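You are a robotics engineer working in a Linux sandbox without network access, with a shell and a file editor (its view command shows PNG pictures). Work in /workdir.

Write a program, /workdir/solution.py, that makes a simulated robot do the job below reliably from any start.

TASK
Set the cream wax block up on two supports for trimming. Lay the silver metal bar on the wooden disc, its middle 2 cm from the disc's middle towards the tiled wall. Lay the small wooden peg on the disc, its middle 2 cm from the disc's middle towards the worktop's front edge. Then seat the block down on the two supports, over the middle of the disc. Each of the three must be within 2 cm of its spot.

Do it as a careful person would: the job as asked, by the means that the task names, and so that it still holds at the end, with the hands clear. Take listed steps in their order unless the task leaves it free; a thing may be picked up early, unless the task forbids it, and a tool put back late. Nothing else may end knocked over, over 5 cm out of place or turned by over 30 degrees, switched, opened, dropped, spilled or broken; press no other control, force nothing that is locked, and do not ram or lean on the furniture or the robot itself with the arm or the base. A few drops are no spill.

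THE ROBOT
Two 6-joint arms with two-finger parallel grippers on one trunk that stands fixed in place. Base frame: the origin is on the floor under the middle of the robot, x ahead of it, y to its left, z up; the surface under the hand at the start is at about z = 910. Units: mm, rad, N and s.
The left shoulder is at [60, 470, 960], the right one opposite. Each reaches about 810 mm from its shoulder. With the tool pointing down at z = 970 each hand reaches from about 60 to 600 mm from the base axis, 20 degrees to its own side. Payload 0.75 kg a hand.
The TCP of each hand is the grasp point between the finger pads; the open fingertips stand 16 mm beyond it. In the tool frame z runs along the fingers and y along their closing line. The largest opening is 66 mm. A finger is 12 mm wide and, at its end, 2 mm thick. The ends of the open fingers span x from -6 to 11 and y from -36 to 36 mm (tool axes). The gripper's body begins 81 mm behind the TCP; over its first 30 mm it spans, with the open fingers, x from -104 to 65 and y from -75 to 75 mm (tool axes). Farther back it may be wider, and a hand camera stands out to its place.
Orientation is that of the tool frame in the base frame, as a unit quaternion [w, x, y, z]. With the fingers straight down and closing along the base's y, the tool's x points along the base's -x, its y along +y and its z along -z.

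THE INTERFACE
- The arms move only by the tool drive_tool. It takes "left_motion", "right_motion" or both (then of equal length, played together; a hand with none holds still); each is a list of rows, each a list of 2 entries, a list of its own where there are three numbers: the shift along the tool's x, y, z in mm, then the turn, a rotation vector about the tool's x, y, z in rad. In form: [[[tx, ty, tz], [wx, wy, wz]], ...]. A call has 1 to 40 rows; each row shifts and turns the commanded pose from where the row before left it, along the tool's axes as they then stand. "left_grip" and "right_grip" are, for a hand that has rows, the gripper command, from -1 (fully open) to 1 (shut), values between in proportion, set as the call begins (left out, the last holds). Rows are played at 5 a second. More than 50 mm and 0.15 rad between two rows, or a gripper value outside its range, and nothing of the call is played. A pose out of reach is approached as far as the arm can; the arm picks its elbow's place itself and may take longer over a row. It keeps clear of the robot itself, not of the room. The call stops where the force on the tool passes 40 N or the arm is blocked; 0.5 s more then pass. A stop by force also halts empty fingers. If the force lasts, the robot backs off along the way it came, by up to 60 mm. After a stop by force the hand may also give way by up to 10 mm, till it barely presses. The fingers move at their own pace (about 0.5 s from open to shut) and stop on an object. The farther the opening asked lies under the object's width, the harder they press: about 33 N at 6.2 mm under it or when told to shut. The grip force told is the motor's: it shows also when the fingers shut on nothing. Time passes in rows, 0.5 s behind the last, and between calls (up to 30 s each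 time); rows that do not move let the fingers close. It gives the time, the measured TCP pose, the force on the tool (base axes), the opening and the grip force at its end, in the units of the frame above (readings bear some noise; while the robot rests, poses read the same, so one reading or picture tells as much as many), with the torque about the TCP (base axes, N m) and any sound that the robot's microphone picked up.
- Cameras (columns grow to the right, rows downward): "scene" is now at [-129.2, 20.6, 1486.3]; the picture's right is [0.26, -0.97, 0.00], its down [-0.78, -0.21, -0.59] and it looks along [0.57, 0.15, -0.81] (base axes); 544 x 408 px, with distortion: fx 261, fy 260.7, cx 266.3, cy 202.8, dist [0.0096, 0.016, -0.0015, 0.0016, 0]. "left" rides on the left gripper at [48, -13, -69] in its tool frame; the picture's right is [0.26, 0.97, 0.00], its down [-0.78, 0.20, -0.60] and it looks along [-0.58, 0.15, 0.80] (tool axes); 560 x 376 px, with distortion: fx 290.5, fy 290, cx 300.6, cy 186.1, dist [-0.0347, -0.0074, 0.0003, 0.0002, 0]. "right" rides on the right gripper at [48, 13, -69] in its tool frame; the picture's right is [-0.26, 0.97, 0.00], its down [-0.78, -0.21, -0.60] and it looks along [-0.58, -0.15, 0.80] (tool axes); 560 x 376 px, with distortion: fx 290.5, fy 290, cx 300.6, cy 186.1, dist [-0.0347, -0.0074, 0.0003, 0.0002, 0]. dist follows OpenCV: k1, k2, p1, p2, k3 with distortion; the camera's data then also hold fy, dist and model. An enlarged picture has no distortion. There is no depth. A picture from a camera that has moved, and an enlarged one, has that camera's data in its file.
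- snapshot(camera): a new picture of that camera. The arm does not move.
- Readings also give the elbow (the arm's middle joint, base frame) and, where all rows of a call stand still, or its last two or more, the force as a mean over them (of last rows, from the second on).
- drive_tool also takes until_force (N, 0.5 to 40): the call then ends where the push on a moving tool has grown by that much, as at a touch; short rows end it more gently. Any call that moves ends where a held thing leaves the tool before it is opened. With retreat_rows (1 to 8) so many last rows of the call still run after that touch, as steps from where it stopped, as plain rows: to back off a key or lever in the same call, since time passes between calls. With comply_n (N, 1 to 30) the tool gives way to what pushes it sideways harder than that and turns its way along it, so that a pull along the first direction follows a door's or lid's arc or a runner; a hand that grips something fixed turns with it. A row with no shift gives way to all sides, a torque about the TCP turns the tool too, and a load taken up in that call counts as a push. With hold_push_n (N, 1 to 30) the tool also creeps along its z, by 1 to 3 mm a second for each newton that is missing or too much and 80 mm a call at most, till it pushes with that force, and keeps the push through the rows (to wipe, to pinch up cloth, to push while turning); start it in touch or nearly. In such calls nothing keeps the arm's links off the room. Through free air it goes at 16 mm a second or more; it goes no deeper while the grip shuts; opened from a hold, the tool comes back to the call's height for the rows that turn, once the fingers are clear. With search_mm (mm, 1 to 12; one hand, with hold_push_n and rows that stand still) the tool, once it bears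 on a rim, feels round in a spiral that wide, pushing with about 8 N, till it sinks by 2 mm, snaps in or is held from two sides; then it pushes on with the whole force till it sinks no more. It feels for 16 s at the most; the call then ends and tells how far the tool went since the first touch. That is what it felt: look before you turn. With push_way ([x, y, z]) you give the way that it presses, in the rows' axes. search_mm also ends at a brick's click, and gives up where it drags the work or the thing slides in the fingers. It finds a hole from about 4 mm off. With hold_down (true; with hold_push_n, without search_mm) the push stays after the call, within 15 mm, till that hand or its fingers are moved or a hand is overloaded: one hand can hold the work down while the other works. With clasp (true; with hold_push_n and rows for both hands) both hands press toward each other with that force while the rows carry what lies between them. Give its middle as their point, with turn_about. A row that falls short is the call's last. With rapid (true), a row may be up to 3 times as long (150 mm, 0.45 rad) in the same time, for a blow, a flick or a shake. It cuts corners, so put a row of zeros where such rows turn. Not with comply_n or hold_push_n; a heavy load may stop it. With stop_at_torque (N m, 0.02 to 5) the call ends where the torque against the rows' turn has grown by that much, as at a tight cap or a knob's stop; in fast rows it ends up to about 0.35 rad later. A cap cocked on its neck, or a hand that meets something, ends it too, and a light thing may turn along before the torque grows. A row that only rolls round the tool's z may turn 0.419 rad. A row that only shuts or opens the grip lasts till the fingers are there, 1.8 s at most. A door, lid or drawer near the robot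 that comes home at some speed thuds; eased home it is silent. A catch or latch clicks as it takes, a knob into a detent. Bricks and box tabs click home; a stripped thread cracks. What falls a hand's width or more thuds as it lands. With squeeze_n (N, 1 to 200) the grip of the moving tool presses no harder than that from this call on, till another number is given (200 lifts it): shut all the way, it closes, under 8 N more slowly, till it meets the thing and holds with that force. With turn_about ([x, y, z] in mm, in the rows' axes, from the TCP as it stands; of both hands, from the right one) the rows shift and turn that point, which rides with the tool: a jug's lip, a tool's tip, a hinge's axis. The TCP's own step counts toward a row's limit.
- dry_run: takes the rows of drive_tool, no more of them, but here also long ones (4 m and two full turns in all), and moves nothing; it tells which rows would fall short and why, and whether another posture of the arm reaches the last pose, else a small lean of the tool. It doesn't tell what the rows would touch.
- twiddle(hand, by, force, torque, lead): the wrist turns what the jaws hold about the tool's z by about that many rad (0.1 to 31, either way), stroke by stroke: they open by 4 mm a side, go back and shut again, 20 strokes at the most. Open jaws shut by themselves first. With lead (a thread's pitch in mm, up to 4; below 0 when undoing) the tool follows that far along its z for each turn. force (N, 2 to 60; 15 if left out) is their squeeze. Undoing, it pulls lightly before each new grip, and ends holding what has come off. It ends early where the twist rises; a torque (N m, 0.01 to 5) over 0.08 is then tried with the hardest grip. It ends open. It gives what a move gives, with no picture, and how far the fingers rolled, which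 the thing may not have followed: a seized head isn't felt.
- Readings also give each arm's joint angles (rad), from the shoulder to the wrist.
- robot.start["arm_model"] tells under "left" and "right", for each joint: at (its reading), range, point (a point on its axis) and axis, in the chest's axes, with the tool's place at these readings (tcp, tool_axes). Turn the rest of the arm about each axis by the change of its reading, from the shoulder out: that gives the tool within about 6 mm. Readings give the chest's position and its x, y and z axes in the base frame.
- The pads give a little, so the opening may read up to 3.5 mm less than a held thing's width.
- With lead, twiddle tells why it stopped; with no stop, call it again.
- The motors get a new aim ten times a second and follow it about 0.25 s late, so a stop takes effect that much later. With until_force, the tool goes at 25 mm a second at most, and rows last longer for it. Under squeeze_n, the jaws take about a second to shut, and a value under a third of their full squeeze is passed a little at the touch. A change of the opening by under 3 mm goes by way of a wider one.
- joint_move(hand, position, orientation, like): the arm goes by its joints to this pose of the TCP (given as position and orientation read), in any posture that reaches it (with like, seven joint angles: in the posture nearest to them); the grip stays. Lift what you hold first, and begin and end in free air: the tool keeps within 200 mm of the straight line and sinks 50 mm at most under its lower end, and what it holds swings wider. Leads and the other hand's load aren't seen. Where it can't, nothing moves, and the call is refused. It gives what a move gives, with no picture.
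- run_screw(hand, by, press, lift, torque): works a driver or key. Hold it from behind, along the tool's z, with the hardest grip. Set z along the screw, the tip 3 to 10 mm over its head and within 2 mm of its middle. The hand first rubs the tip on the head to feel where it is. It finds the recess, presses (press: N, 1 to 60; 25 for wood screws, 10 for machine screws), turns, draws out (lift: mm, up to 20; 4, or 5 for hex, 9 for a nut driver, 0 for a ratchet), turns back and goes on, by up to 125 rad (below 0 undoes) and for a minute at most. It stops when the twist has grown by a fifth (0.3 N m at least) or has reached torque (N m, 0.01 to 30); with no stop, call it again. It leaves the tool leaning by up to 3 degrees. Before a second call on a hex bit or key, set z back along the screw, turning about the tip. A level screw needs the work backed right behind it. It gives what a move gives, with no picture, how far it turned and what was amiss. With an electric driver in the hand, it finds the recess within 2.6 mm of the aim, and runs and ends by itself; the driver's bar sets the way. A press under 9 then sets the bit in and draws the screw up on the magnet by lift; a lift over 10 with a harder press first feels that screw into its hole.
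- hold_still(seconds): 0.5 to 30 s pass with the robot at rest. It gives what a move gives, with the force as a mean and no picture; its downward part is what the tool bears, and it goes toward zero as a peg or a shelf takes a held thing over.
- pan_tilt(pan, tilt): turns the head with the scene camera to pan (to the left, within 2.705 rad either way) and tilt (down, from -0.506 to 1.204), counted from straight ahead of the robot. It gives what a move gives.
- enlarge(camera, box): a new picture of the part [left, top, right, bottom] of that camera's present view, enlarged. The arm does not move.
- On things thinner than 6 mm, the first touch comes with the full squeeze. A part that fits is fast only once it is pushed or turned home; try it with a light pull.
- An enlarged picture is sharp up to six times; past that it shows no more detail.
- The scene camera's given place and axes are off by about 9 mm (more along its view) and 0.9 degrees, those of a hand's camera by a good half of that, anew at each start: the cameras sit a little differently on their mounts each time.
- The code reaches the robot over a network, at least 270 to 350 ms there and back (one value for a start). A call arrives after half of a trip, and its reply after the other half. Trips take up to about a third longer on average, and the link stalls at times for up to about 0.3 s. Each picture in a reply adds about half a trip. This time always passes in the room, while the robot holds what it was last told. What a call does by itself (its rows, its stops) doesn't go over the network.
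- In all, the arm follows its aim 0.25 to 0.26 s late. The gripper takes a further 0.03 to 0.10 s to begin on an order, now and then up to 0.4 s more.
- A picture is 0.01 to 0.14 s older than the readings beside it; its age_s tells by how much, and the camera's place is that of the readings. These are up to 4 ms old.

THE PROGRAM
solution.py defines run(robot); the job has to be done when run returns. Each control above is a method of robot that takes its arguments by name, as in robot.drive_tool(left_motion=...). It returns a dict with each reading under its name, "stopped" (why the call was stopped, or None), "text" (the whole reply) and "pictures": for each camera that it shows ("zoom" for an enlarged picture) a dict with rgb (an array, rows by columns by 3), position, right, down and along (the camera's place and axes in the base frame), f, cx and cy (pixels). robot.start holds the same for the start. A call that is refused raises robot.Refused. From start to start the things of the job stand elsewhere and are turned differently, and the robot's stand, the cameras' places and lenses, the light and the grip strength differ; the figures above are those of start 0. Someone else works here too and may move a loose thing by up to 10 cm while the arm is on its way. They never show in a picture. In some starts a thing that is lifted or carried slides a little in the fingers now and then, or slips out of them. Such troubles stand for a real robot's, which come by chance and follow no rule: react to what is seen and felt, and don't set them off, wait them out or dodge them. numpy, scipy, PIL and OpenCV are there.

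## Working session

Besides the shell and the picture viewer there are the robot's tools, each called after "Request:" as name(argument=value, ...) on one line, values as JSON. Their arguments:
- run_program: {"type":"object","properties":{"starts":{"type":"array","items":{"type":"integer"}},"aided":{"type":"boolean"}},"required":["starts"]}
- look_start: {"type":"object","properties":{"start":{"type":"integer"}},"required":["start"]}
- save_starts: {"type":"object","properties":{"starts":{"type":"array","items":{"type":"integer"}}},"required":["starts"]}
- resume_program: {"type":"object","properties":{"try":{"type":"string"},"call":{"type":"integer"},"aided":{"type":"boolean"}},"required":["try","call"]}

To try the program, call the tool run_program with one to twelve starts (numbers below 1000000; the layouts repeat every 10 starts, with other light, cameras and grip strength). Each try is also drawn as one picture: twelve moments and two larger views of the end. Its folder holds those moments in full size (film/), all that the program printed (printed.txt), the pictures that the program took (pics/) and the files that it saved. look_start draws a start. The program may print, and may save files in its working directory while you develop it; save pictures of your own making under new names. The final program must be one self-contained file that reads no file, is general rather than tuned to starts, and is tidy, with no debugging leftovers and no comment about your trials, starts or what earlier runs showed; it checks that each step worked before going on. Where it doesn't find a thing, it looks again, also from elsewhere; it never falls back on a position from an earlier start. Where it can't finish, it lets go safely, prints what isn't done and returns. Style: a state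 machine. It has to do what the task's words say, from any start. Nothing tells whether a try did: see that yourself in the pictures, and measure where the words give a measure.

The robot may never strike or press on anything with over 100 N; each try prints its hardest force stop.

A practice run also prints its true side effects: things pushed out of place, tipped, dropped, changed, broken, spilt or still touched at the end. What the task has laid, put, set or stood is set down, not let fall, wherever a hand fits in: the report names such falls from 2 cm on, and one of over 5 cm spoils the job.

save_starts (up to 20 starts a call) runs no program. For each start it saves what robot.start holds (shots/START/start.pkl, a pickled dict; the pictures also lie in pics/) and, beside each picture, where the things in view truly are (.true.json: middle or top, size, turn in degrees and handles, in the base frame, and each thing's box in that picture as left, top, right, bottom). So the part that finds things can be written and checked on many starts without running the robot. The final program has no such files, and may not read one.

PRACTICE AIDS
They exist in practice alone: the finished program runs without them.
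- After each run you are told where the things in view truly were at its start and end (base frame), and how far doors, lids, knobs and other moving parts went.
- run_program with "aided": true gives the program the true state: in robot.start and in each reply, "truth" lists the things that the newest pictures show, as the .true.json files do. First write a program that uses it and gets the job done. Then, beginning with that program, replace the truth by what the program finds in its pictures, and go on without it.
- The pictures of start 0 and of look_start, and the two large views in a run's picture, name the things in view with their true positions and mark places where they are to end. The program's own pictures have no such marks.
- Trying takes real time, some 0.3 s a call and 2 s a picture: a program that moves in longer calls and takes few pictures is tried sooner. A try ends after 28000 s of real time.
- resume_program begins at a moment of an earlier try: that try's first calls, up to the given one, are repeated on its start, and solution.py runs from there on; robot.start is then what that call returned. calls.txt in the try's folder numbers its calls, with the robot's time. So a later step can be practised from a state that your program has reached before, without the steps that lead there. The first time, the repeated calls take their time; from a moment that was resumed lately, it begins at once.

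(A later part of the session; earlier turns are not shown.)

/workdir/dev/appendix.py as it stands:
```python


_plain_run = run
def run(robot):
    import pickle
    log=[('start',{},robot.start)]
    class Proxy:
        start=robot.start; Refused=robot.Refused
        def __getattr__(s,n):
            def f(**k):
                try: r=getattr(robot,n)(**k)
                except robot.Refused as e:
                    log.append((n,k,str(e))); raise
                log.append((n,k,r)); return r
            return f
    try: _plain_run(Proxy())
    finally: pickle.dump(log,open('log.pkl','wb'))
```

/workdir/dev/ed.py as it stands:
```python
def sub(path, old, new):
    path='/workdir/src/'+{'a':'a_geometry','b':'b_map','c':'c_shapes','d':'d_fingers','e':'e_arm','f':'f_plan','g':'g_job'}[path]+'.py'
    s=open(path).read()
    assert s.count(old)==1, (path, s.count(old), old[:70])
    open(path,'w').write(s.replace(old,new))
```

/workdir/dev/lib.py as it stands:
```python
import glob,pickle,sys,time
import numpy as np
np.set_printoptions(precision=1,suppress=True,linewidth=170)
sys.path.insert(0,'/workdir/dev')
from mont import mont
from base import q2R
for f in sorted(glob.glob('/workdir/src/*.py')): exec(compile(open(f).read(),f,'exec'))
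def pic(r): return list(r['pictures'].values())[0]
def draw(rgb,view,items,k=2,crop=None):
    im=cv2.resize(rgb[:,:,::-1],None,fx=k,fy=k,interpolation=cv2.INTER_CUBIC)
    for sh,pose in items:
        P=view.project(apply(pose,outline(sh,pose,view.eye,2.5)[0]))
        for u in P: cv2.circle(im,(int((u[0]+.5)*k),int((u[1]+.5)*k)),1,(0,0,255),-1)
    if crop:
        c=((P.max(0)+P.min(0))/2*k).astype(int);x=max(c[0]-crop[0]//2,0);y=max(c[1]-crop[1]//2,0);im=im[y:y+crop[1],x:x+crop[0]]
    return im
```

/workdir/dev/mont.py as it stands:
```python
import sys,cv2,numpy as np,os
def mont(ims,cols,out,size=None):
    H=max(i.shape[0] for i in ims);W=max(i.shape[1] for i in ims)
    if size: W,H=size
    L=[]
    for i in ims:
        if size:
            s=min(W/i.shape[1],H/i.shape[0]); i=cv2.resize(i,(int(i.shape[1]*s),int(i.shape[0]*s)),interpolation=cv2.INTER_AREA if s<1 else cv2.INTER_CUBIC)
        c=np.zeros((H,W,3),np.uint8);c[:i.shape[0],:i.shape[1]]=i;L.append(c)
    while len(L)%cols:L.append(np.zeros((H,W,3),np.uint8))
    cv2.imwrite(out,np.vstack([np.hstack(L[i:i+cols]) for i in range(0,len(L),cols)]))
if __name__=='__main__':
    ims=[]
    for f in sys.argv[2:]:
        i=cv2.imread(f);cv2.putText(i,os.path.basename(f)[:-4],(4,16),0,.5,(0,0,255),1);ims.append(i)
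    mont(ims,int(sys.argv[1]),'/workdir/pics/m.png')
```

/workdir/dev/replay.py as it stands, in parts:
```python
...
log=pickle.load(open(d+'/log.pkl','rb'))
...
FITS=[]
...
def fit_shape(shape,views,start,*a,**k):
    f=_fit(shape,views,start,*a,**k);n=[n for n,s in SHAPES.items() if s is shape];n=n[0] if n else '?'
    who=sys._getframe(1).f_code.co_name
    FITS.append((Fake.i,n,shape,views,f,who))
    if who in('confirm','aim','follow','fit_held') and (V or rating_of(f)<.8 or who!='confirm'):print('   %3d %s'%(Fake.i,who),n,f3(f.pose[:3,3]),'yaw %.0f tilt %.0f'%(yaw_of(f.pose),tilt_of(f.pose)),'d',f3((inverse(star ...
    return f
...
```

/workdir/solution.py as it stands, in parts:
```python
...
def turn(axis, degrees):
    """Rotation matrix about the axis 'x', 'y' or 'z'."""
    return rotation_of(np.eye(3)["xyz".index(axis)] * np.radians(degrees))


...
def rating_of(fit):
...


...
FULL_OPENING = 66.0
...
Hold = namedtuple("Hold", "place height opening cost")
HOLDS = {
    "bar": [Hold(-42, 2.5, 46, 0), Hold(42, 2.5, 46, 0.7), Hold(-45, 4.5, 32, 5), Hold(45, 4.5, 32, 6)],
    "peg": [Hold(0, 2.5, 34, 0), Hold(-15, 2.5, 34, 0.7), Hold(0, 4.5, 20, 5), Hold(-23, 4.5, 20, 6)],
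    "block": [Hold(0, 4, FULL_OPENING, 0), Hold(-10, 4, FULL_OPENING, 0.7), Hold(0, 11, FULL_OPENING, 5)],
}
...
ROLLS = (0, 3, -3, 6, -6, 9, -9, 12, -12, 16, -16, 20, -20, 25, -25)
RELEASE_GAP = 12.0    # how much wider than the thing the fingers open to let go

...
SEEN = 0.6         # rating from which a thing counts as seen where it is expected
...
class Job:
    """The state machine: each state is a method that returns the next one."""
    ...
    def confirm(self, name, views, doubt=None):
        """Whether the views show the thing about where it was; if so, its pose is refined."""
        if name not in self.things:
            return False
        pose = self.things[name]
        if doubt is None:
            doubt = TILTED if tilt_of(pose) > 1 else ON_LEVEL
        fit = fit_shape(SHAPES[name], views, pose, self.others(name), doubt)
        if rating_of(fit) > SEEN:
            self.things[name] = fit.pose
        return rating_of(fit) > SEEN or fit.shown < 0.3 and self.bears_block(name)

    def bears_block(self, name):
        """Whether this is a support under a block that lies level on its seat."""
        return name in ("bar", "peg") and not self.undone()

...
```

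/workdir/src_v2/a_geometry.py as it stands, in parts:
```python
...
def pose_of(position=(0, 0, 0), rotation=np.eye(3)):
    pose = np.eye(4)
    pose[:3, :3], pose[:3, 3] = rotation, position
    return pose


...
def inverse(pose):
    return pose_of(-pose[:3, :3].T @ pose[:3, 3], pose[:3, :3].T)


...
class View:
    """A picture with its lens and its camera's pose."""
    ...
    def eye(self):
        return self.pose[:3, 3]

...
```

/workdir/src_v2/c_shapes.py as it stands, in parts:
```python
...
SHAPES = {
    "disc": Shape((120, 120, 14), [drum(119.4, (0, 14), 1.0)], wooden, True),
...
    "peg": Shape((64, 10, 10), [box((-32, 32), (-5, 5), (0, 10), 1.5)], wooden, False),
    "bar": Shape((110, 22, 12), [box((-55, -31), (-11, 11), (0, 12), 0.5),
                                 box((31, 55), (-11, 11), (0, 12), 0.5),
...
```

View /workdir/pics/m.png

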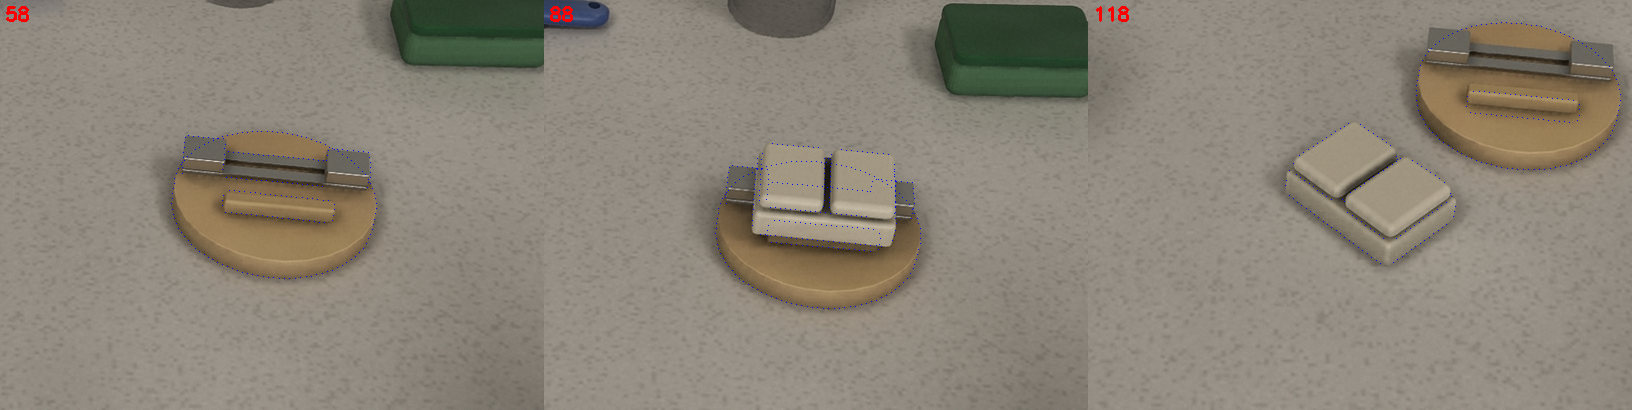

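```bash
cd /workdir && cat >> dev/replay.py <<'EOF'
if '-s' in sys.argv:
    out=[]
    for (i,n,sh,views,f,who),a in zip(FITS,ARGS):
        if who in('confirm','aim','follow','fit_held') and len(views)<3: out.append((i,n,who,[(v.call,v.pose) for v in views],a,tuple(f)))
    pickle.dump(out,open(d+'/fits.pkl','wb'))
EOF
sed -i 's/^FITS=\[\]/FITS=[];ARGS=[]/; s/    FITS.append((Fake.i,n,shape,views,f,who))/    FITS.append((Fake.i,n,shape,views,f,who));ARGS.append((start,a,k))/' dev/replay.py
nproc; for d in runs/007_start2[234] runs/008_* runs/009_*; do echo $d; done | xargs -P 4 -I{} sh -c 'python3 dev/replay.py {} -s >/dev/null 2>&1'
cat >> dev/lib.py <<'EOF'
def cases(pattern):
    for d in sorted(glob.glob('/workdir/runs/'+pattern+'/fits.pkl')):
        d=d[:-9];log=pickle.load(open(d+'/log.pkl','rb'))
        for i,n,who,vs,(start,a,k),f in pickle.load(open(d+'/fits.pkl','rb')):
            def views(vs=vs):
                out=[]
                for c,p in vs:
                    v=View(pic(log[c][2]));v.pose=p;v.rgb=pic(log[c][2])['rgb'];out.append(v)
                return out
            yield d.split('/')[-1],i,n,who,views,start,a,f
EOF
cat > dev/t9.py <<'EOF'
from lib import *
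ims=[]
for d,i,n,who,views,start,a,f in cases('*'):
    if who=='confirm' and n=='peg' and start[2,3]>920 and a[0].get('block',np.eye(4))[2,3]<920:
        V=views();r=[]
        for dy in(-8,-4,0,4,8):
            g=fit_shape(SHAPES[n],V,f[0]@pose_of([0,dy,0]),a[0],reach=4.0);o=inverse(f[0])@g.pose
            r.append('%5.1f,%4.1f:%.2f'%(o[1,3],o[0,3],g.support))
        print(d[2:],i,' '.join(r)); ims.append(draw(V[0].rgb,V[0],[(SHAPES[n],f[0])],2,(320,120)))
mont(ims,4,'/workdir/pics/m.png')
EOF
cd dev; python3 t9.py
```

```text
2
7_start22 66  -9.4,-0.2:0.59  -3.9,-0.3:0.69  -0.0,-0.0:0.80   2.4,-0.1:0.67  11.9,-0.6:0.58
7_start23 60  -8.4, 0.9:0.63  -2.0, 0.3:0.86   0.0, 0.1:0.72   1.8,-0.2:0.65   6.9,-0.3:0.45
7_start24 73  -9.9,-0.4:0.47   0.0,-0.1:0.92  -0.0, 0.0:0.94   2.9,-0.2:0.86  10.3,-0.6:0.78
8_start21 60  -9.9,-0.3:0.55  -0.0, 0.2:0.91   0.0, 0.3:0.92   2.9, 0.2:0.75  11.2, 0.7:0.74
8_start25 59  -8.3,-0.1:0.55  -0.0, 0.0:0.94   0.0,-0.0:0.94   0.0,-0.0:0.94   9.3, 0.2:0.57
8_start26 62  -9.4,-0.4:0.62  -0.0,-0.0:0.89  -0.0, 0.0:0.89   0.0, 0.0:0.84  10.8,-0.0:0.63
8_start27 60  -8.3,-0.7:0.49   0.0,-0.0:0.72   0.0, 0.0:0.72   2.2, 0.4:0.80   8.5, 1.2:0.70
8_start28 60  -9.4, 0.8:0.50  -0.0,-0.0:0.70  -0.0, 0.0:0.71  -0.0, 0.1:0.69   9.8, 0.3:0.50
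8_start29 62  -7.6,-0.5:0.40  -5.0,-0.1:0.51  -0.0,-1.0:0.60   6.8, 0.2:0.79   9.0, 0.3:0.85
9_start27 58 -11.9,-0.5:0.45   0.0, 0.0:0.79   0.0, 0.0:0.79   1.7,-1.5:0.71   8.2,-1.1:0.63
9_start27 118  -7.9,-0.4:0.78  -6.3,-0.3:0.77  -0.0, 0.0:0.63   3.3, 0.2:0.51  11.1, 0.4:0.21
9_start28 57  -9.5,-0.6:0.49  -0.0, 0.0:0.70  -0.0,-0.0:0.70  -0.0,-0.0:0.70   9.8,-1.1:0.53
9_start30 56  -8.8,-0.2:0.62  -2.7,-0.3:0.77  -0.0,-0.1:0.58   8.5,-0.1:0.58   8.5,-0.1:0.58
9_start34 87  -9.4,-0.0:0.54  -6.4,-0.2:0.66   0.0, 0.0:0.83   2.4,-0.1:0.71  11.1, 0.3:0.50
```

View /workdir/pics/m.png

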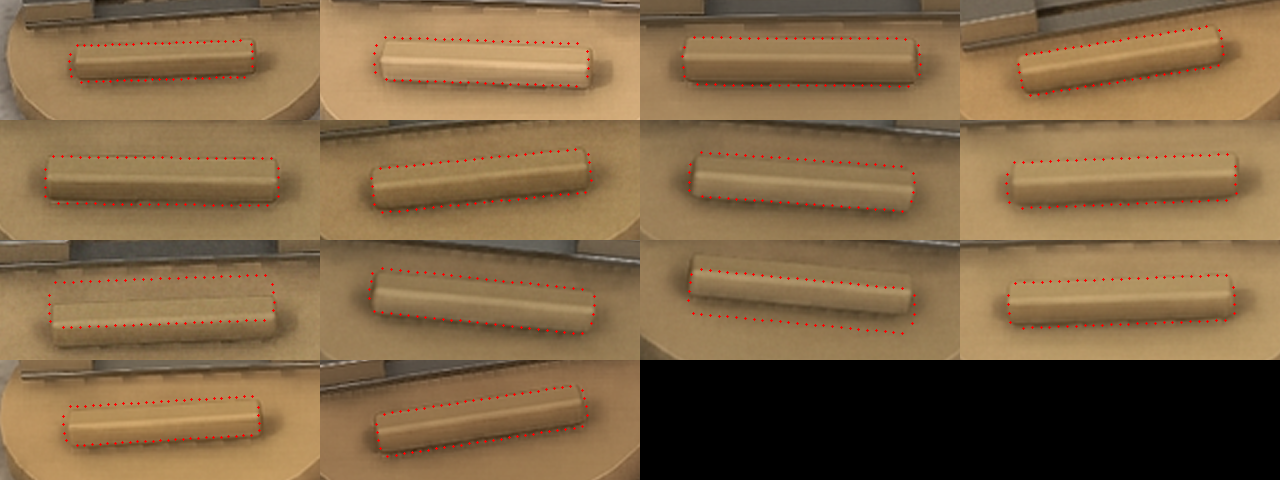

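```bash
cd /workdir && PYTHONPATH=dev python3 - <<'EOF'
from ed import sub
sub('f','''[Hold(-42, 2.5, 46, 0), Hold(42, 2.5, 46, 0.7), Hold(-45, 4.5, 32, 5), Hold(45, 4.5, 32, 6)]''','''[Hold(-42, 4.5, 46, 0), Hold(42, 4.5, 46, 0.7), Hold(-45, 6, 32, 5), Hold(45, 6, 32, 6)]''')
sub('f','''[Hold(0, 2.5, 34, 0), Hold(-15, 2.5, 34, 0.7), Hold(0, 4.5, 20, 5), Hold(-23, 4.5, 20, 6)]''','''[Hold(0, 3.8, 34, 0), Hold(-15, 3.8, 34, 0.7), Hold(0, 5, 20, 5), Hold(-23, 5, 20, 6)]''')
sub('f','''[Hold(0, 4, FULL_OPENING, 0), Hold(-10, 4, FULL_OPENING, 0.7)''','''[Hold(0, 5, FULL_OPENING, 0), Hold(-10, 5, FULL_OPENING, 0.7)''')
sub('f','RELEASE_GAP = 12.0','RELEASE_GAP = 10.0')
sub('g','''        return rating_of(fit) > SEEN or fit.shown < 0.3 and self.bears_block(name)''','''        return rating_of(fit) > SEEN or self.bears_block(name)''')
EOF
cat > dev/exp_peg.py <<'EOF'

_poses=[(-25,0,55),(-25,10,20),(-25,-5,0),(-25,0,135)]
_t=target_of
def target_of(name,things,setting):
    if name=='peg' and _k[0]>=0:
        x,y,a=_poses[min(_k[0],3)]
        return pose_of(things['disc'][:3,3]+[x,y,14],turn('z',a))
    return _t(name,things,setting)
_k=[-1]
_confirm=Job.confirm
def confirm(s,name,views,doubt=None):
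    if name=='peg' and name in s.things and s.things[name][2,3]>920: return True
    return _confirm(s,name,views,doubt)
Job.confirm=confirm
_check=Job.check
def check(s):
    r=_check(s);_k[0]+=1;s.laid.discard('peg')
    return None if _k[0]>=4 else r
Job.check=check
EOF
cat src/*.py dev/exp_peg.py dev/appendix.py > solution.py; python3 -c "import solution"
```

```text
(no output)
```

Request:
run_program(starts=[35,39], aided=true)

```text
start 35: the program ran to its end; ended at 259 s after 139 calls; force stops 0; side effects: none; picture: runs/010_start35/film.png
truly, at the start (base frame, mm): wick centring bar middle [495.0, -185.0, 918.0], turned 90.0 degrees; large wooden lid middle [438.0, 33.0, 917.0], turned 90.0 degrees; plain wooden peg middle [352.0, -131.0, 915.0], turned -180.0 degrees; soy wax block middle [323.0, 57.0, 924.0], turned -180.0 degrees; used pitcher middle [509.0, 298.0, 966.0], turned 110.0 degrees; mug middle [478.0, -1080.0, 957.0], turned 120.0 degrees
truly, at the end (base frame, mm): wick centring bar middle [458.0, 34.0, 930.0], turned 90.0 degrees; large wooden lid middle [439.0, 33.0, 917.0], turned 90.0 degrees; plain wooden peg middle [415.0, 31.0, 929.0], turned 46.0 degrees; soy wax block middle [323.0, 57.0, 924.0], turned -180.0 degrees; used pitcher middle [509.0, 298.0, 966.0], turned 110.0 degrees; microwave start button middle [449.0, 650.0, 899.0], slid to -0.0 (shut 0.0, open 2.0)
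truly, parts that move: microwave time dial turns from 0 (shut) to 330 (open) degrees: -0 at the start, -0 to -0 on the way, -0 at the end; microwave stop button slides from 0 (shut) to 2 (open) mm: -0 at the start, -0 to -0 on the way, -0 at the end; microwave start button slides from 0 (shut) to 2 (open) mm: -0 at the start, -0 to -0 on the way, -0 at the end; tap spout turns from 0 (shut) to 60 (open) degrees: 0 at the start, 0 to 0 on the way, 0 at the end; tap lever turns from 0 (shut) to 40 (open) degrees: -0 at the start, -0 to -0 on the way, -0 at the end
The bar has moved.
The bar has moved.

start 39: the program ran to its end; ended at 251 s after 126 calls; force stops 0; side effects: none; picture: runs/010_start39/film.png
truly, at the start (base frame, mm): wick centring bar middle [558.0, -105.0, 916.0], turned 90.0 degrees; large wooden lid middle [482.0, 48.0, 917.0], turned 90.0 degrees; plain wooden peg middle [434.0, -135.0, 915.0], turned -180.0 degrees; soy wax block middle [515.0, 203.0, 924.0], turned -180.0 degrees; used pitcher middle [606.0, 356.0, 966.0], turned 110.0 degrees
truly, at the end (base frame, mm): wick centring bar middle [500.0, 48.0, 930.0], turned 95.0 degrees; large wooden lid middle [480.0, 48.0, 917.0], turned 90.0 degrees; plain wooden peg middle [451.0, 51.0, 929.0], turned 45.0 degrees; soy wax block middle [515.0, 203.0, 924.0], turned -180.0 degrees; microwave start button middle [449.0, 600.0, 899.0], slid to -0.0 (shut 0.0, open 2.0); microwave stop button middle [449.0, 644.0, 899.0], slid to -0.0 (shut 0.0, open 2.0); used pitcher middle [606.0, 356.0, 966.0], turned 110.0 degrees
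truly, parts that move: microwave start button slides from 0 (shut) to 2 (open) mm: -0 at the start, -0 to -0 on the way, -0 at the end; microwave stop button slides from 0 (shut) to 2 (open) mm: -0 at the start, -0 to -0 on the way, -0 at the end; microwave time dial turns from 0 (shut) to 330 (open) degrees: -0 at the start, -0 to -0 on the way, -0 at the end
```

```bash
cd /workdir && wc -l src/*.py && cat src/a_geometry.py src/b_map.py
```

```text
  175 src/a_geometry.py
  106 src/b_map.py
  312 src/c_shapes.py
   56 src/d_fingers.py
  192 src/e_arm.py
  230 src/f_plan.py
  443 src/g_job.py
 1514 total
"""Sets a wax block up on two supports, a metal bar and a wooden peg, on a wooden disc.

The head camera finds the things by their outlines and maps the worktop's speckle.
Each hand camera finds its own true pose on that map, which corrects the arm's
readings.  A state machine takes each thing through find, plan, approach, grasp,
carry, set down and check, and goes back a step wherever a check fails.

Lengths are in mm.  Poses are 4 x 4 matrices in the base frame.
"""
import itertools
from collections import Counter, namedtuple

import cv2
import numpy as np
from scipy.optimize import least_squares, linprog
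from scipy.spatial import cKDTree
from scipy.spatial.transform import Rotation

WORKTOP_Z = 910.0
WORK_AREA = ((255.0, -420.0), (765.0, 540.0))    # corners of the part that is searched
MAP_AREA = ((240.0, -480.0), (860.0, 600.0))
TO_WALL = np.array([1.0, 0.0, 0.0])
UP = np.array([0.0, 0.0, 1.0])


# ---------------------------------------------------------------- geometry

def pose_of(position=(0, 0, 0), rotation=np.eye(3)):
    pose = np.eye(4)
    pose[:3, :3], pose[:3, 3] = rotation, position
    return pose


def turn(axis, degrees):
    """Rotation matrix about the axis 'x', 'y' or 'z'."""
    return rotation_of(np.eye(3)["xyz".index(axis)] * np.radians(degrees))


def rotation_of(vector):
    return cv2.Rodrigues(np.array(vector, float))[0]


def vector_of(rotation):
    return Rotation.from_matrix(rotation).as_rotvec()


def apply(pose, points):
    return np.asarray(points, float) @ pose[:3, :3].T + pose[:3, 3]


def inverse(pose):
    return pose_of(-pose[:3, :3].T @ pose[:3, 3], pose[:3, :3].T)


def shifted(pose, shift):
    return pose_of(pose[:3, 3] + shift, pose[:3, :3])


def nudged(pose, step):
    """The pose shifted by step[:3] and turned about its own origin by step[3:] (base axes)."""
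    return pose_of(pose[:3, 3] + step[:3], rotation_of(step[3:]) @ pose[:3, :3])


def step_between(start, end):
    return np.r_[end[:3, 3] - start[:3, 3], vector_of(end[:3, :3] @ start[:3, :3].T)]


def yaw_of(pose):
    return np.degrees(np.arctan2(pose[1, 0], pose[0, 0]))


def tilt_of(pose):
    return np.degrees(np.arccos(np.clip(pose[2, 2], -1, 1)))


def levelled(pose, z):
    """The pose laid flat at this height."""
    return pose_of([*pose[:2, 3], z], turn("z", yaw_of(pose)))


def half_turn(degrees):
    """The angle of a line, brought into -90 .. 90 degrees."""
    return (degrees + 90) % 180 - 90


def unit(vectors):
    return vectors / np.maximum(np.linalg.norm(vectors, axis=-1, keepdims=True), 1e-9)


def ramp(value, zero_at, one_at):
    return np.clip((value - zero_at) / (one_at - zero_at), 0, 1)


def blur(image, sigma):
    return cv2.GaussianBlur(image.astype(np.float32), (0, 0), sigma)


def grown(mask, radius):
    kernel = cv2.getStructuringElement(cv2.MORPH_ELLIPSE, (2 * radius + 1,) * 2)
    return cv2.dilate(mask.astype(np.uint8), kernel) > 0


def onto_level(eye, points, z):
    """Where the rays from the eye through the points meet the level plane at z."""
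    rays = points - eye
    return eye + rays * ((z - eye[2]) / rays[..., 2:])


def box_points(x, y, z, spacing=20.0):
    axes = [np.linspace(low, high, int(np.ceil((high - low) / spacing)) + 1) for low, high in (x, y, z)]
    return np.array(list(itertools.product(*axes)))


def level_grid(low, high, step, z):
    """Points of a level plane: rows run along x, columns along y."""
    x, y = np.meshgrid(np.arange(low[0], high[0], step), np.arange(low[1], high[1], step),
                       indexing="ij")
    return np.stack([x, y, np.full(x.shape, z)], axis=-1)


# ---------------------------------------------------------------- pictures

def robot_mask(light):
    """Where the robot hides the room: wide black areas that come in from the picture's rim."""
    black = ~grown(light > np.percentile(light, 80) - 0.9, 3)
    _, labels = cv2.connectedComponents(black.astype(np.uint8))
    at_rim = np.r_[labels[0], labels[-1], labels[:, 0], labels[:, -1]]
    return grown(black & np.isin(labels, at_rim), 6).astype(np.float32)


class View:
    """A picture with its lens and its camera's pose."""

    def __init__(self, picture):
        axes = np.array([picture["right"], picture["down"], picture["along"]]).T
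        self.pose = pose_of(picture["position"], Rotation.from_matrix(axes).as_matrix())
        self.focal = np.array([picture["f"], picture.get("fy", picture["f"])])
        self.centre = np.array([picture["cx"], picture["cy"]])
        self.dist = np.array(picture.get("dist", np.zeros(5)), float)
        red, green, blue = np.moveaxis(np.log(blur(picture["rgb"], 0.8) + 8), -1, 0)
        # Brightness and two hues, as logarithms: light and colour cast only shift them.
        self.colour = np.dstack([(red + 2 * green + blue) / 4, red - green, green - blue])
        self.size = np.array(red.shape[::-1])
        self.robot = robot_mask(self.colour[..., 0])

    @property
    def eye(self):
        return self.pose[:3, 3]

    def project(self, points, pose=None):
        local = apply(inverse(self.pose if pose is None else pose), points)
        depth = np.maximum(local[..., 2], 1e-3)
        x, y = local[..., 0] / depth, local[..., 1] / depth
        k1, k2, p1, p2, k3 = self.dist
        r2 = np.minimum(x * x + y * y, 3.0)
        gain = 1 + r2 * (k1 + r2 * (k2 + r2 * k3))
        x, y = np.clip(x, -5, 5), np.clip(y, -5, 5)
        bent = np.stack([x * gain + 2 * p1 * x * y + p2 * (r2 + 2 * x * x),
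                         y * gain + 2 * p2 * x * y + p1 * (r2 + 2 * y * y)], axis=-1)
        return bent * self.focal + self.centre

    def shows(self, pixels, margin=2):
        return np.all((pixels >= margin) & (pixels <= self.size - 1 - margin), axis=-1)

    def scale_at(self, points):
        """Pixels per mm at these points."""
        return self.focal[0] / np.maximum((points - self.eye) @ self.pose[:3, 2], 1.0)


def sample(image, pixels):
    """The image's values at a two-dimensional array of pixel positions."""
    return cv2.remap(image, pixels.astype(np.float32), None, cv2.INTER_LINEAR,
                     borderMode=cv2.BORDER_REPLICATE)


# ---------------------------------------------------------------- the worktop as a map

def speckle(view, grid):
    """The worktop's speckle seen from above, at even contrast, and where it shows."""
    pixels = view.project(grid)
    rays = view.eye - grid
    resolved = view.scale_at(grid) * rays[..., 2] / np.linalg.norm(rays, axis=-1) > 0.3
    light = sample(view.colour[..., 0], pixels)
    edges = np.abs(blur(light, 1.0) - blur(light, 3.5)) > 0.1
    valid = ~grown(edges | ~view.shows(pixels) | (sample(view.robot, pixels) > 0), 3) & resolved
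    weight = blur(valid, 3.0) + 1e-3
    pattern = (blur(light, 0.7) - blur(light * valid, 3.0) / weight) * valid
    contrast = np.sqrt(blur(pattern ** 2, 8.0) / (blur(valid, 8.0) + 1e-3) + 0.004 ** 2)
    return np.clip(pattern / contrast, -2.5, 2.5).astype(np.float32), valid


class SpeckleMap:
    """The worktop's speckle at 1 mm a pixel; tells where a hand camera truly is."""

    PATCH = 28

    def __init__(self, views):
        self.grid = level_grid(*MAP_AREA, 1.0, WORKTOP_Z)
        patterns, valid = zip(*(speckle(view, self.grid) for view in views))
        self.pattern = (np.sum(patterns, 0) / np.maximum(np.sum(valid, 0), 1)).astype(np.float32)

    def matches(self, view, reach):
        """Pairs of worktop points: where the view's pose puts a patch, and where the map has it."""
        pattern, valid = speckle(view, self.grid)
        padded = np.pad(self.pattern, reach)
        size, stride = self.PATCH, self.PATCH // 2
        cover = cv2.boxFilter(valid.astype(np.float32), -1, (size, size), anchor=(0, 0))
        seen, mapped = [], []
        for i, j in np.argwhere(cover[:-size:stride, :-size:stride] > 0.6) * stride:
            patch = pattern[i:i + size, j:j + size]
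            window = padded[i:i + size + 2 * reach, j:j + size + 2 * reach]
            score = cv2.matchTemplate(window, patch, cv2.TM_CCORR) / (cover[i, j] * size * size)
            a, b = np.unravel_index(score.argmax(), score.shape)
            if score[a, b] > 0.3 and 0 < a < 2 * reach and 0 < b < 2 * reach:
                shift = [a + peak_offset(*score[a - 1:a + 2, b]) - reach,
                         b + peak_offset(*score[a, b - 1:b + 2]) - reach, 0]
                seen.append(self.grid[i, j] + [(size - 1) / 2, (size - 1) / 2, 0])
                mapped.append(seen[-1] + shift)
        return np.array(seen), np.array(mapped)

    def locate(self, view):
        """Corrects the view's pose.  Gives the matched pixels and map points, or None."""
        given = view.pose
        for reach, tolerance in ((60, 3.0), (12, 2.0), (4, 1.2)):
            seen, mapped = self.matches(view, reach)
            agree = agreeing(seen, mapped, tolerance)
            if agree.sum() < (7 if reach > 4 else max(14, len(seen) / 2)):
                view.pose = given
                return None
            pixels, points = view.project(seen[agree]), mapped[agree]
            view.pose = camera_from_points(view, given, pixels, points)[0]
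        return pixels, points


def peak_offset(before, peak, after):
    """Where the parabola through three values peaks, counted from the middle one."""
    return 0.5 * (after - before) / np.maximum(2 * peak - before - after, 1e-6)


def agreeing(seen, mapped, tolerance):
    """Which of the matches agree on one view of a plane."""
    if len(seen) < 7:
        return np.zeros(len(seen), bool)
    _, mask = cv2.findHomography(seen[:, :2], mapped[:, :2], cv2.RANSAC, tolerance,
                                 maxIters=20000, confidence=0.999)
    return mask.ravel() > 0


def camera_from_points(view, expected, pixels, points):
    """The camera pose near the expected one that shows the points at the pixels; its misfit."""
    scale = view.scale_at(points)[:, None]
    doubt = np.array([15, 15, 15, 0.08, 0.08, 0.08])

    def misfit(step):
        error = (view.project(points, nudged(expected, step)) - pixels) / scale
        return np.r_[error.ravel() / 0.3, step / doubt]

    fit = least_squares(misfit, step_between(expected, view.pose), x_scale=doubt, loss="soft_l1")
    return nudged(expected, fit.x), fit.fun[:-6]


def levelling(head_eye, sightings):
    """The small turn of the head camera that makes its map agree with the hand cameras' views."""
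    pivot = np.vstack([points for _, _, points in sightings]).mean(0)

    def correction(tilt):
        rotation = rotation_of([*tilt, 0])
        return pose_of(pivot - rotation @ pivot, rotation)

    def misfit(unknowns):
        move, errors = correction(unknowns[:2]), [unknowns[:2] / 0.02]
        for (view, pixels, points), step in zip(sightings, unknowns[2:].reshape(-1, 6)):
            points = onto_level(apply(move, head_eye), apply(move, points), WORKTOP_Z)
            error = view.project(points, nudged(view.pose, step)) - pixels
            errors.append((error / view.scale_at(points)[:, None]).ravel() / 0.3)
        return np.concatenate(errors)

    fit = least_squares(misfit, np.zeros(2 + 6 * len(sightings)), x_scale="jac", loss="soft_l1")
    return correction(fit.x[:2])
```

```bash
cd /workdir && cat src/c_shapes.py
```

```text
# ---------------------------------------------------------------- the things' shapes

class Part:
    """A convex part: the hull of some points, rounded off by a radius."""

    def __init__(self, core, radius, is_box=False):
        self.core, self.radius, self.is_box = np.array(core, float), radius, is_box
        self.low, self.high = self.core.min(0) - radius, self.core.max(0) + radius

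    def lies_at(self, points):
        """Which of the points are over, in or under this part (all in the thing's frame)."""
        if not self.is_box:
            return np.linalg.norm(points[:, :2], axis=1) < self.high[0]
        return np.all(((points > self.low) & (points < self.high))[:, :2], axis=1)

    def hides(self, points, eye):
        """Which of the points lie behind or inside this part (all in the thing's frame)."""
        if not self.is_box:
            return np.zeros(len(points), bool)
        rays = eye - points + 1e-9
        low = (self.core.min(0) - 0.8 * self.radius - points) / rays
        high = (self.core.max(0) + 0.8 * self.radius - points) / rays
        return np.maximum(np.minimum(low, high).max(1), 0) < np.maximum(low, high).min(1)


def box(x, y, z, radius):
    spans = [(low + radius, high - radius) for low, high in (x, y, z)]
    return Part(list(itertools.product(*spans)), radius, is_box=True)


def drum(diameter, z, radius):
    ring = (diameter / 2 - radius) * np.exp(2j * np.pi * np.arange(60) / 60)
    return Part([(p.real, p.imag, h) for h in (z[0] + radius, z[1] - radius) for p in ring], radius)


def wooden(tint):
    return ramp(tint[..., 1] + tint[..., 2], 0.22, 0.36) * ramp(tint[..., 1], 0.0, 0.06)


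def creamy(tint):
    return (ramp(tint[..., 2], 0.03, 0.07) * ramp(tint[..., 1] + tint[..., 2], 0.36, 0.26)
            * ramp(tint[..., 0], -0.6, -0.3))


def silvery(tint):
    return (ramp(np.abs(tint[..., 2]), 0.14, 0.07) * ramp(tint[..., 0], -1.3, -1.0)
            * (0.5 + 0.5 * ramp(np.abs(tint[..., 0]), 0.05, 0.25)))


def dark(tint):
    return ramp(tint[..., 0], -0.3, -0.6)


# A thing's frame: origin in the middle of its underside, x along its length, z up.
# 'likeness' rates a colour, given relative to the worktop's, from 0 to 1.
# 'sure' is the rating from which a search takes something for the thing.
Shape = namedtuple("Shape", "size parts likeness round sure", defaults=[0.72])

SHAPES = {
    "disc": Shape((120, 120, 14), [drum(119.4, (0, 14), 1.0)], wooden, True),
    "pitcher": Shape((124, 124, 112), [drum(116, (109, 112), 1.0)], dark, True, 0.55),    # its mouth
    "peg": Shape((64, 10, 10), [box((-32, 32), (-5, 5), (0, 10), 1.5)], wooden, False),
    "bar": Shape((110, 22, 12), [box((-55, -31), (-11, 11), (0, 12), 0.5),
                                 box((31, 55), (-11, 11), (0, 12), 0.5),
                                 box((-54, 54), (-11, 11), (0, 2.5), 0.5)], silvery, False),
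    "block": Shape((80, 56, 28), [box((-38, -2), (-25, 25), (16, 28), 3.5),
                                  box((2, 38), (-25, 25), (16, 28), 3.5),
                                  box((-40, 40), (-28, 28), (0, 18), 3.5)], creamy, False),
}
DISC_TOP = WORKTOP_Z + SHAPES["disc"].size[2]


def footprint(name, margin=0.0, spacing=3.0):
    """Points all over a thing's underside, in its own frame."""
    x, y = np.array(SHAPES[name].size[:2]) / 2 + margin
    return box_points((-x, x), (-y, y), (0, 0), spacing)


def resting_pose(name, pose, things):
    """How a thing comes to lie if it is let down there, onto the worktop or the other things."""
    pose, underside = levelled(pose, 0), footprint(name, margin=-3)
    ground = np.full(len(underside), WORKTOP_Z)
    for other, place in things.items():
        points = apply(inverse(levelled(place, 0)) @ pose, underside)
        for part in SHAPES[other].parts:
            ground = np.maximum(ground, part.lies_at(points) * (place[2, 3] + part.high[2]))
    slope_x, slope_y, z = linprog(UP, A_ub=-underside - UP, b_ub=-ground, bounds=(None, None)).x
    return pose @ pose_of(UP * z, rotation_of(np.arctan([slope_y, -slope_x, 0])))


def settled(name, pose, eye, things):
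    """A pose seen from the eye, slid along the line of sight to where the thing can rest."""
    if SHAPES[name].round:
        return pose
    options = []
    for z in WORKTOP_Z + np.arange(0, 30, 2):
        below = {other: place for other, place in things.items()
                 if other != name and place[2, 3] < z + 5}
        rest = resting_pose(name, pose_of(onto_level(eye, pose[:3, 3], z), pose[:3, :3]), below)
        options.append((abs(rest[2, 3] - z), rest))
    return min(options, key=lambda option: round(option[0], 1))[1]


def outline(shape, pose, eye, spacing):
    """Points on the shape's outline as seen from the eye, and their outward normals.

    Both are in the thing's frame.
    """
    eye = apply(inverse(pose), eye)
    all_points, all_normals = [], []
    for part in shape.parts:
        along = unit(np.clip(eye, part.core.min(0), part.core.max(0)) - eye - 1e-6)
        across = unit(np.cross(along, np.eye(3)[np.abs(along).argmin()]))
        local = (part.core - eye) @ np.array([across, np.cross(along, across), along]).T
        flat = (local[:, :2] / local[:, 2:] * 1000).astype(np.float32)
        corners = part.core[cv2.convexHull(flat, returnPoints=False)[:, 0]]
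        sides = np.roll(corners, -1, axis=0) - corners
        lengths = np.linalg.norm(np.cross(sides, unit(corners + sides / 2 - eye)), axis=1) + 1e-9
        ends = np.cumsum(lengths)
        way = np.arange(spacing / 2, ends[-1], spacing)
        side = np.searchsorted(ends, way)
        points = corners[side] + sides[side] * (1 - (ends[side] - way) / lengths[side])[:, None]
        normals = unit(np.cross(sides[side], points - eye))
        normals *= np.sign(np.sum(normals * (points - part.core.mean(0)), axis=1))[:, None]
        points = points + normals * part.radius
        shown = np.ones(len(points), bool)
        for other in shape.parts:
            if other is not part:
                shown &= ~other.hides(points, eye)
        all_points.append(points[shown])
        all_normals.append(normals[shown])
    return np.vstack(all_points), np.vstack(all_normals)


def facing(normals):
    """Splits an outline into its ends and its sides: a mere line in a picture has no ends."""
    ends = np.abs(normals[:, 0]) > 0.3
    return ends, ~ends


def inner_points(shape):
    """Points well inside the thing (its own frame), where its colour is read."""
    return np.vstack([part.core.mean(0) + (part.core[::1 + len(part.core) // 16] - part.core.mean(0))
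                      * share for part in shape.parts[:2] for share in (0.3, 0.7)])


# ---------------------------------------------------------------- finding things

EDGE_WEIGHTS = np.array([1.0, 1.5, 2.0], np.float32)    # of brightness and the two hues
ON_LEVEL = np.array([30, 30, 0.05, 0.002, 0.002, 0.5])  # doubt about a thing that lies flat

Marks = namedtuple("Marks", "view points normals found way weight in_sight")
Fit = namedtuple("Fit", "pose support shown likeness")


def worktop_colour(view):
    """The worktop's colour in this picture: that of the least coloured of its bright pixels."""
    pixels = view.project(level_grid(*MAP_AREA, 6.0, WORKTOP_Z))
    colours = sample(view.colour, pixels)[view.shows(pixels) & (sample(view.robot, pixels) == 0)]
    if len(colours) < 20:
        colours = view.colour.reshape(-1, 3)
    warmth = colours[:, 1] + colours[:, 2]
    return np.median(colours[np.abs(warmth - np.percentile(warmth, 25)) < 0.08], axis=0)


def unhidden(points, eye, others):
    """Which of the points none of the other things hides from the eye."""
    clear = np.ones(len(points), bool)
    for name, pose in others.items():
        for part in SHAPES[name].parts:
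            clear &= ~part.hides(apply(inverse(pose), points), apply(inverse(pose), eye))
    return clear


def edges_near(view, points, normals, reach, others):
    """For outline points, the nearest clear edge in the picture within the reach (mm).

    Gives the edge's pixel, its direction, its weight and whether the point is in sight.
    """
    pixels = view.project(points)
    outward = view.project(points + normals) - pixels
    scale = np.maximum(np.linalg.norm(outward, axis=1), 1e-3)
    offsets = np.linspace(-reach, reach, 33)
    line = pixels[:, None] + outward[:, None] * offsets[:, None]
    gap = (outward * np.maximum(0.6, 1.2 / scale)[:, None])[:, None]
    jump = sample(view.colour, line + gap) - sample(view.colour, line - gap)
    strength = np.linalg.norm(jump * EDGE_WEIGHTS, axis=-1)
    inner = strength[:, 1:-1]
    peaks = (inner >= strength[:, :-2]) & (inner >= strength[:, 2:])
    rating = peaks * np.sqrt(inner) * (1 - 0.6 * np.abs(offsets[1:-1]) / reach)
    rows, best = np.arange(len(points)), rating.argmax(1) + 1
    fine = peak_offset(strength[rows, best - 1], strength[rows, best], strength[rows, best + 1])
    offset = offsets[best] + np.clip(fine, -1, 1) * (offsets[1] - offsets[0])
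    found = pixels + outward * offset[:, None]
    in_sight = view.shows(pixels, 4) & (sample(view.robot, np.stack([pixels, found])).max(0) == 0)
    in_sight &= unhidden(points, view.eye, others)
    weight = in_sight * peaks.any(1) * ramp(strength[rows, best], 0.03, 0.1)
    return found, outward / scale[:, None] ** 2, weight, in_sight


def fit_shape(shape, views, start, others, doubt=ON_LEVEL, reach=6.0):
    """Moves the shape from the start pose onto its outline in the views, where no other thing hides it.

    'doubt' tells how far the start may be off: shifts and turns in the thing's own axes.
    """
    doubt = np.array([*doubt[:5], 0.001 if shape.round else doubt[5]])

    def moved_by(step):
        return start @ nudged(np.eye(4), step)

    step = np.zeros(6)
    for span in (reach, reach, 0.6 * reach, 3.0, 2.0, 2.0):
        pose = moved_by(step)
        marks = []
        for view in views:
            points, normals = outline(shape, pose, view.eye, 2.0)
            marks.append(Marks(view, points, normals, *edges_near(
                view, apply(pose, points), normals @ pose[:3, :3].T, span, others)))
        weight = np.concatenate([mark.weight for mark in marks])

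        def gaps(trial):
            moved = moved_by(trial)
            return np.concatenate([
                np.sum((mark.view.project(apply(moved, mark.points)) - mark.found) * mark.way, 1)
                for mark in marks])

        gap = gaps(step)
        slopes = np.array([gaps(step + 1e-4 * axis) - gap for axis in np.eye(6)]).T / 1e-4
        change = np.zeros(6)
        for _ in range(6):
            trust = weight / (1 + ((gap + slopes @ change) / (0.25 * span)) ** 2)
            change = np.linalg.solve((slopes.T * trust) @ slopes + np.diag(doubt ** -2.0),
                                     -slopes.T @ (trust * gap) - step / doubt ** 2)
        step = step + change
    pose = moved_by(step)
    in_sight = np.concatenate([mark.in_sight for mark in marks])
    on_edge = weight * ramp(np.abs(gaps(step)), 1.8, 0.9)
    ends, sides = (on_edge[group].sum() / max(in_sight[group].sum(), 4)
                   for group in facing(np.vstack([mark.normals for mark in marks])))
    return Fit(pose, np.sqrt(ends * sides), max(mark.in_sight.mean() for mark in marks),
               max(likeness_at(shape, view, pose, others) for view in views))


def likeness_at(shape, view, pose, others):
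    points = apply(pose, inner_points(shape))
    pixels = view.project(points)[None]
    in_sight = view.shows(pixels) & (sample(view.robot, pixels) == 0) & unhidden(points, view.eye, others)
    tint = sample(view.colour, pixels)[in_sight] - worktop_colour(view)
    return shape.likeness(tint).sum() / max(len(tint), 4)


def rating_of(fit):
    return fit.support * ramp(fit.likeness, 0.0, 0.5) * ramp(fit.shown, 0.05, 0.3)


def candidates(shape, view, cell):
    """The best level pose of the shape in each cell of the work area, by outline and colour."""
    (low, high), z = WORK_AREA, WORKTOP_Z
    smooth = blur(view.colour * EDGE_WEIGHTS, 0.8)
    by_x, by_y = (cv2.Sobel(smooth, cv2.CV_32F, *order) / 2 for order in ((1, 0), (0, 1)))
    slack = np.ones((3, 3), np.uint8)
    edges = [cv2.dilate(ramp(np.linalg.norm(by_x * np.cos(a) + by_y * np.sin(a), axis=-1),
                             0.05, 0.25).astype(np.float32), slack)
             for a in np.arange(8) * np.pi / 8]
    layers = [edges[k] - 0.5 * edges[k - 4] for k in range(8)]
    layers.append(shape.likeness(view.colour - worktop_colour(view)).astype(np.float32))
    layers = [layer * (1 - view.robot) for layer in layers]
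    step, margin = 2.0, 150
    count, middle_z = int(cell / step), z + inner_points(shape)[:, 2].mean()
    found = []
    for x, y in itertools.product(np.arange(low[0], high[0], cell), np.arange(low[1], high[1], cell)):
        middle = np.array([x + cell / 2, y + cell / 2, z])
        pixels = view.project(level_grid((x - margin, y - margin),
                                         (x + cell + margin, y + cell + margin), step, middle_z))
        in_sight, rim = view.shows(pixels), int(margin / step)
        if not in_sight[rim:-rim, rim:-rim].any():
            continue
        stack = np.array([sample(layer, pixels) * in_sight for layer in layers])
        windows = np.lib.stride_tricks.sliding_window_view(stack, (count, count), axis=(1, 2))

        def gather(layer, points):
            """The layers' mean over the points, for each shift of them within the cell."""
            flat = onto_level(view.eye, points, middle_z)
            i, j = np.clip(np.round((flat - middle)[:, :2] / step) + rim, 0, 2 * rim).astype(int).T
            return windows[layer, i, j].sum(0) / max(len(points), 1)

        best = []
        for yaw in [0] if shape.round else range(0, 180, 5):
            pose = pose_of(middle, turn("z", yaw))
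            points, normals = outline(shape, pose, view.eye, 4.0)
            way = view.project(apply(pose, points + normals)) - view.project(apply(pose, points))
            layer = np.round(np.arctan2(way[:, 1], way[:, 0]) * 8 / np.pi).astype(int) % 8
            ends, sides = (np.maximum(gather(layer[group], apply(pose, points[group])), 0)
                           for group in facing(normals))
            score = np.sqrt(ends * sides) * (0.2 + gather(8, apply(pose, inner_points(shape))))
            i, j = np.unravel_index(score.argmax(), score.shape)
            best.append((score[i, j], pose_of((x + i * step, y + j * step, z), pose[:3, :3])))
        found.append(max(best, key=lambda entry: entry[0]))
    return found


def search(name, views, others, cell=128, doubt=ON_LEVEL):
    """The pose of the thing, if any of the views shows it clearly in the work area; else None."""
    shape = SHAPES[name]
    found = [(score, pose, view) for view in views for score, pose in candidates(shape, view, cell)]
    found.sort(key=lambda entry: -entry[0])
    fits = [fit_shape(shape, [view], settled(name, pose, view.eye, others), others, doubt, reach=4.0)
            for _, pose, view in found[:8]]
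    best = max(fits, key=lambda fit: rating_of(fit) * (1 + fit.shown), default=None)
    return best.pose if best and rating_of(best) > shape.sure and best.shown > 0.4 else None
```

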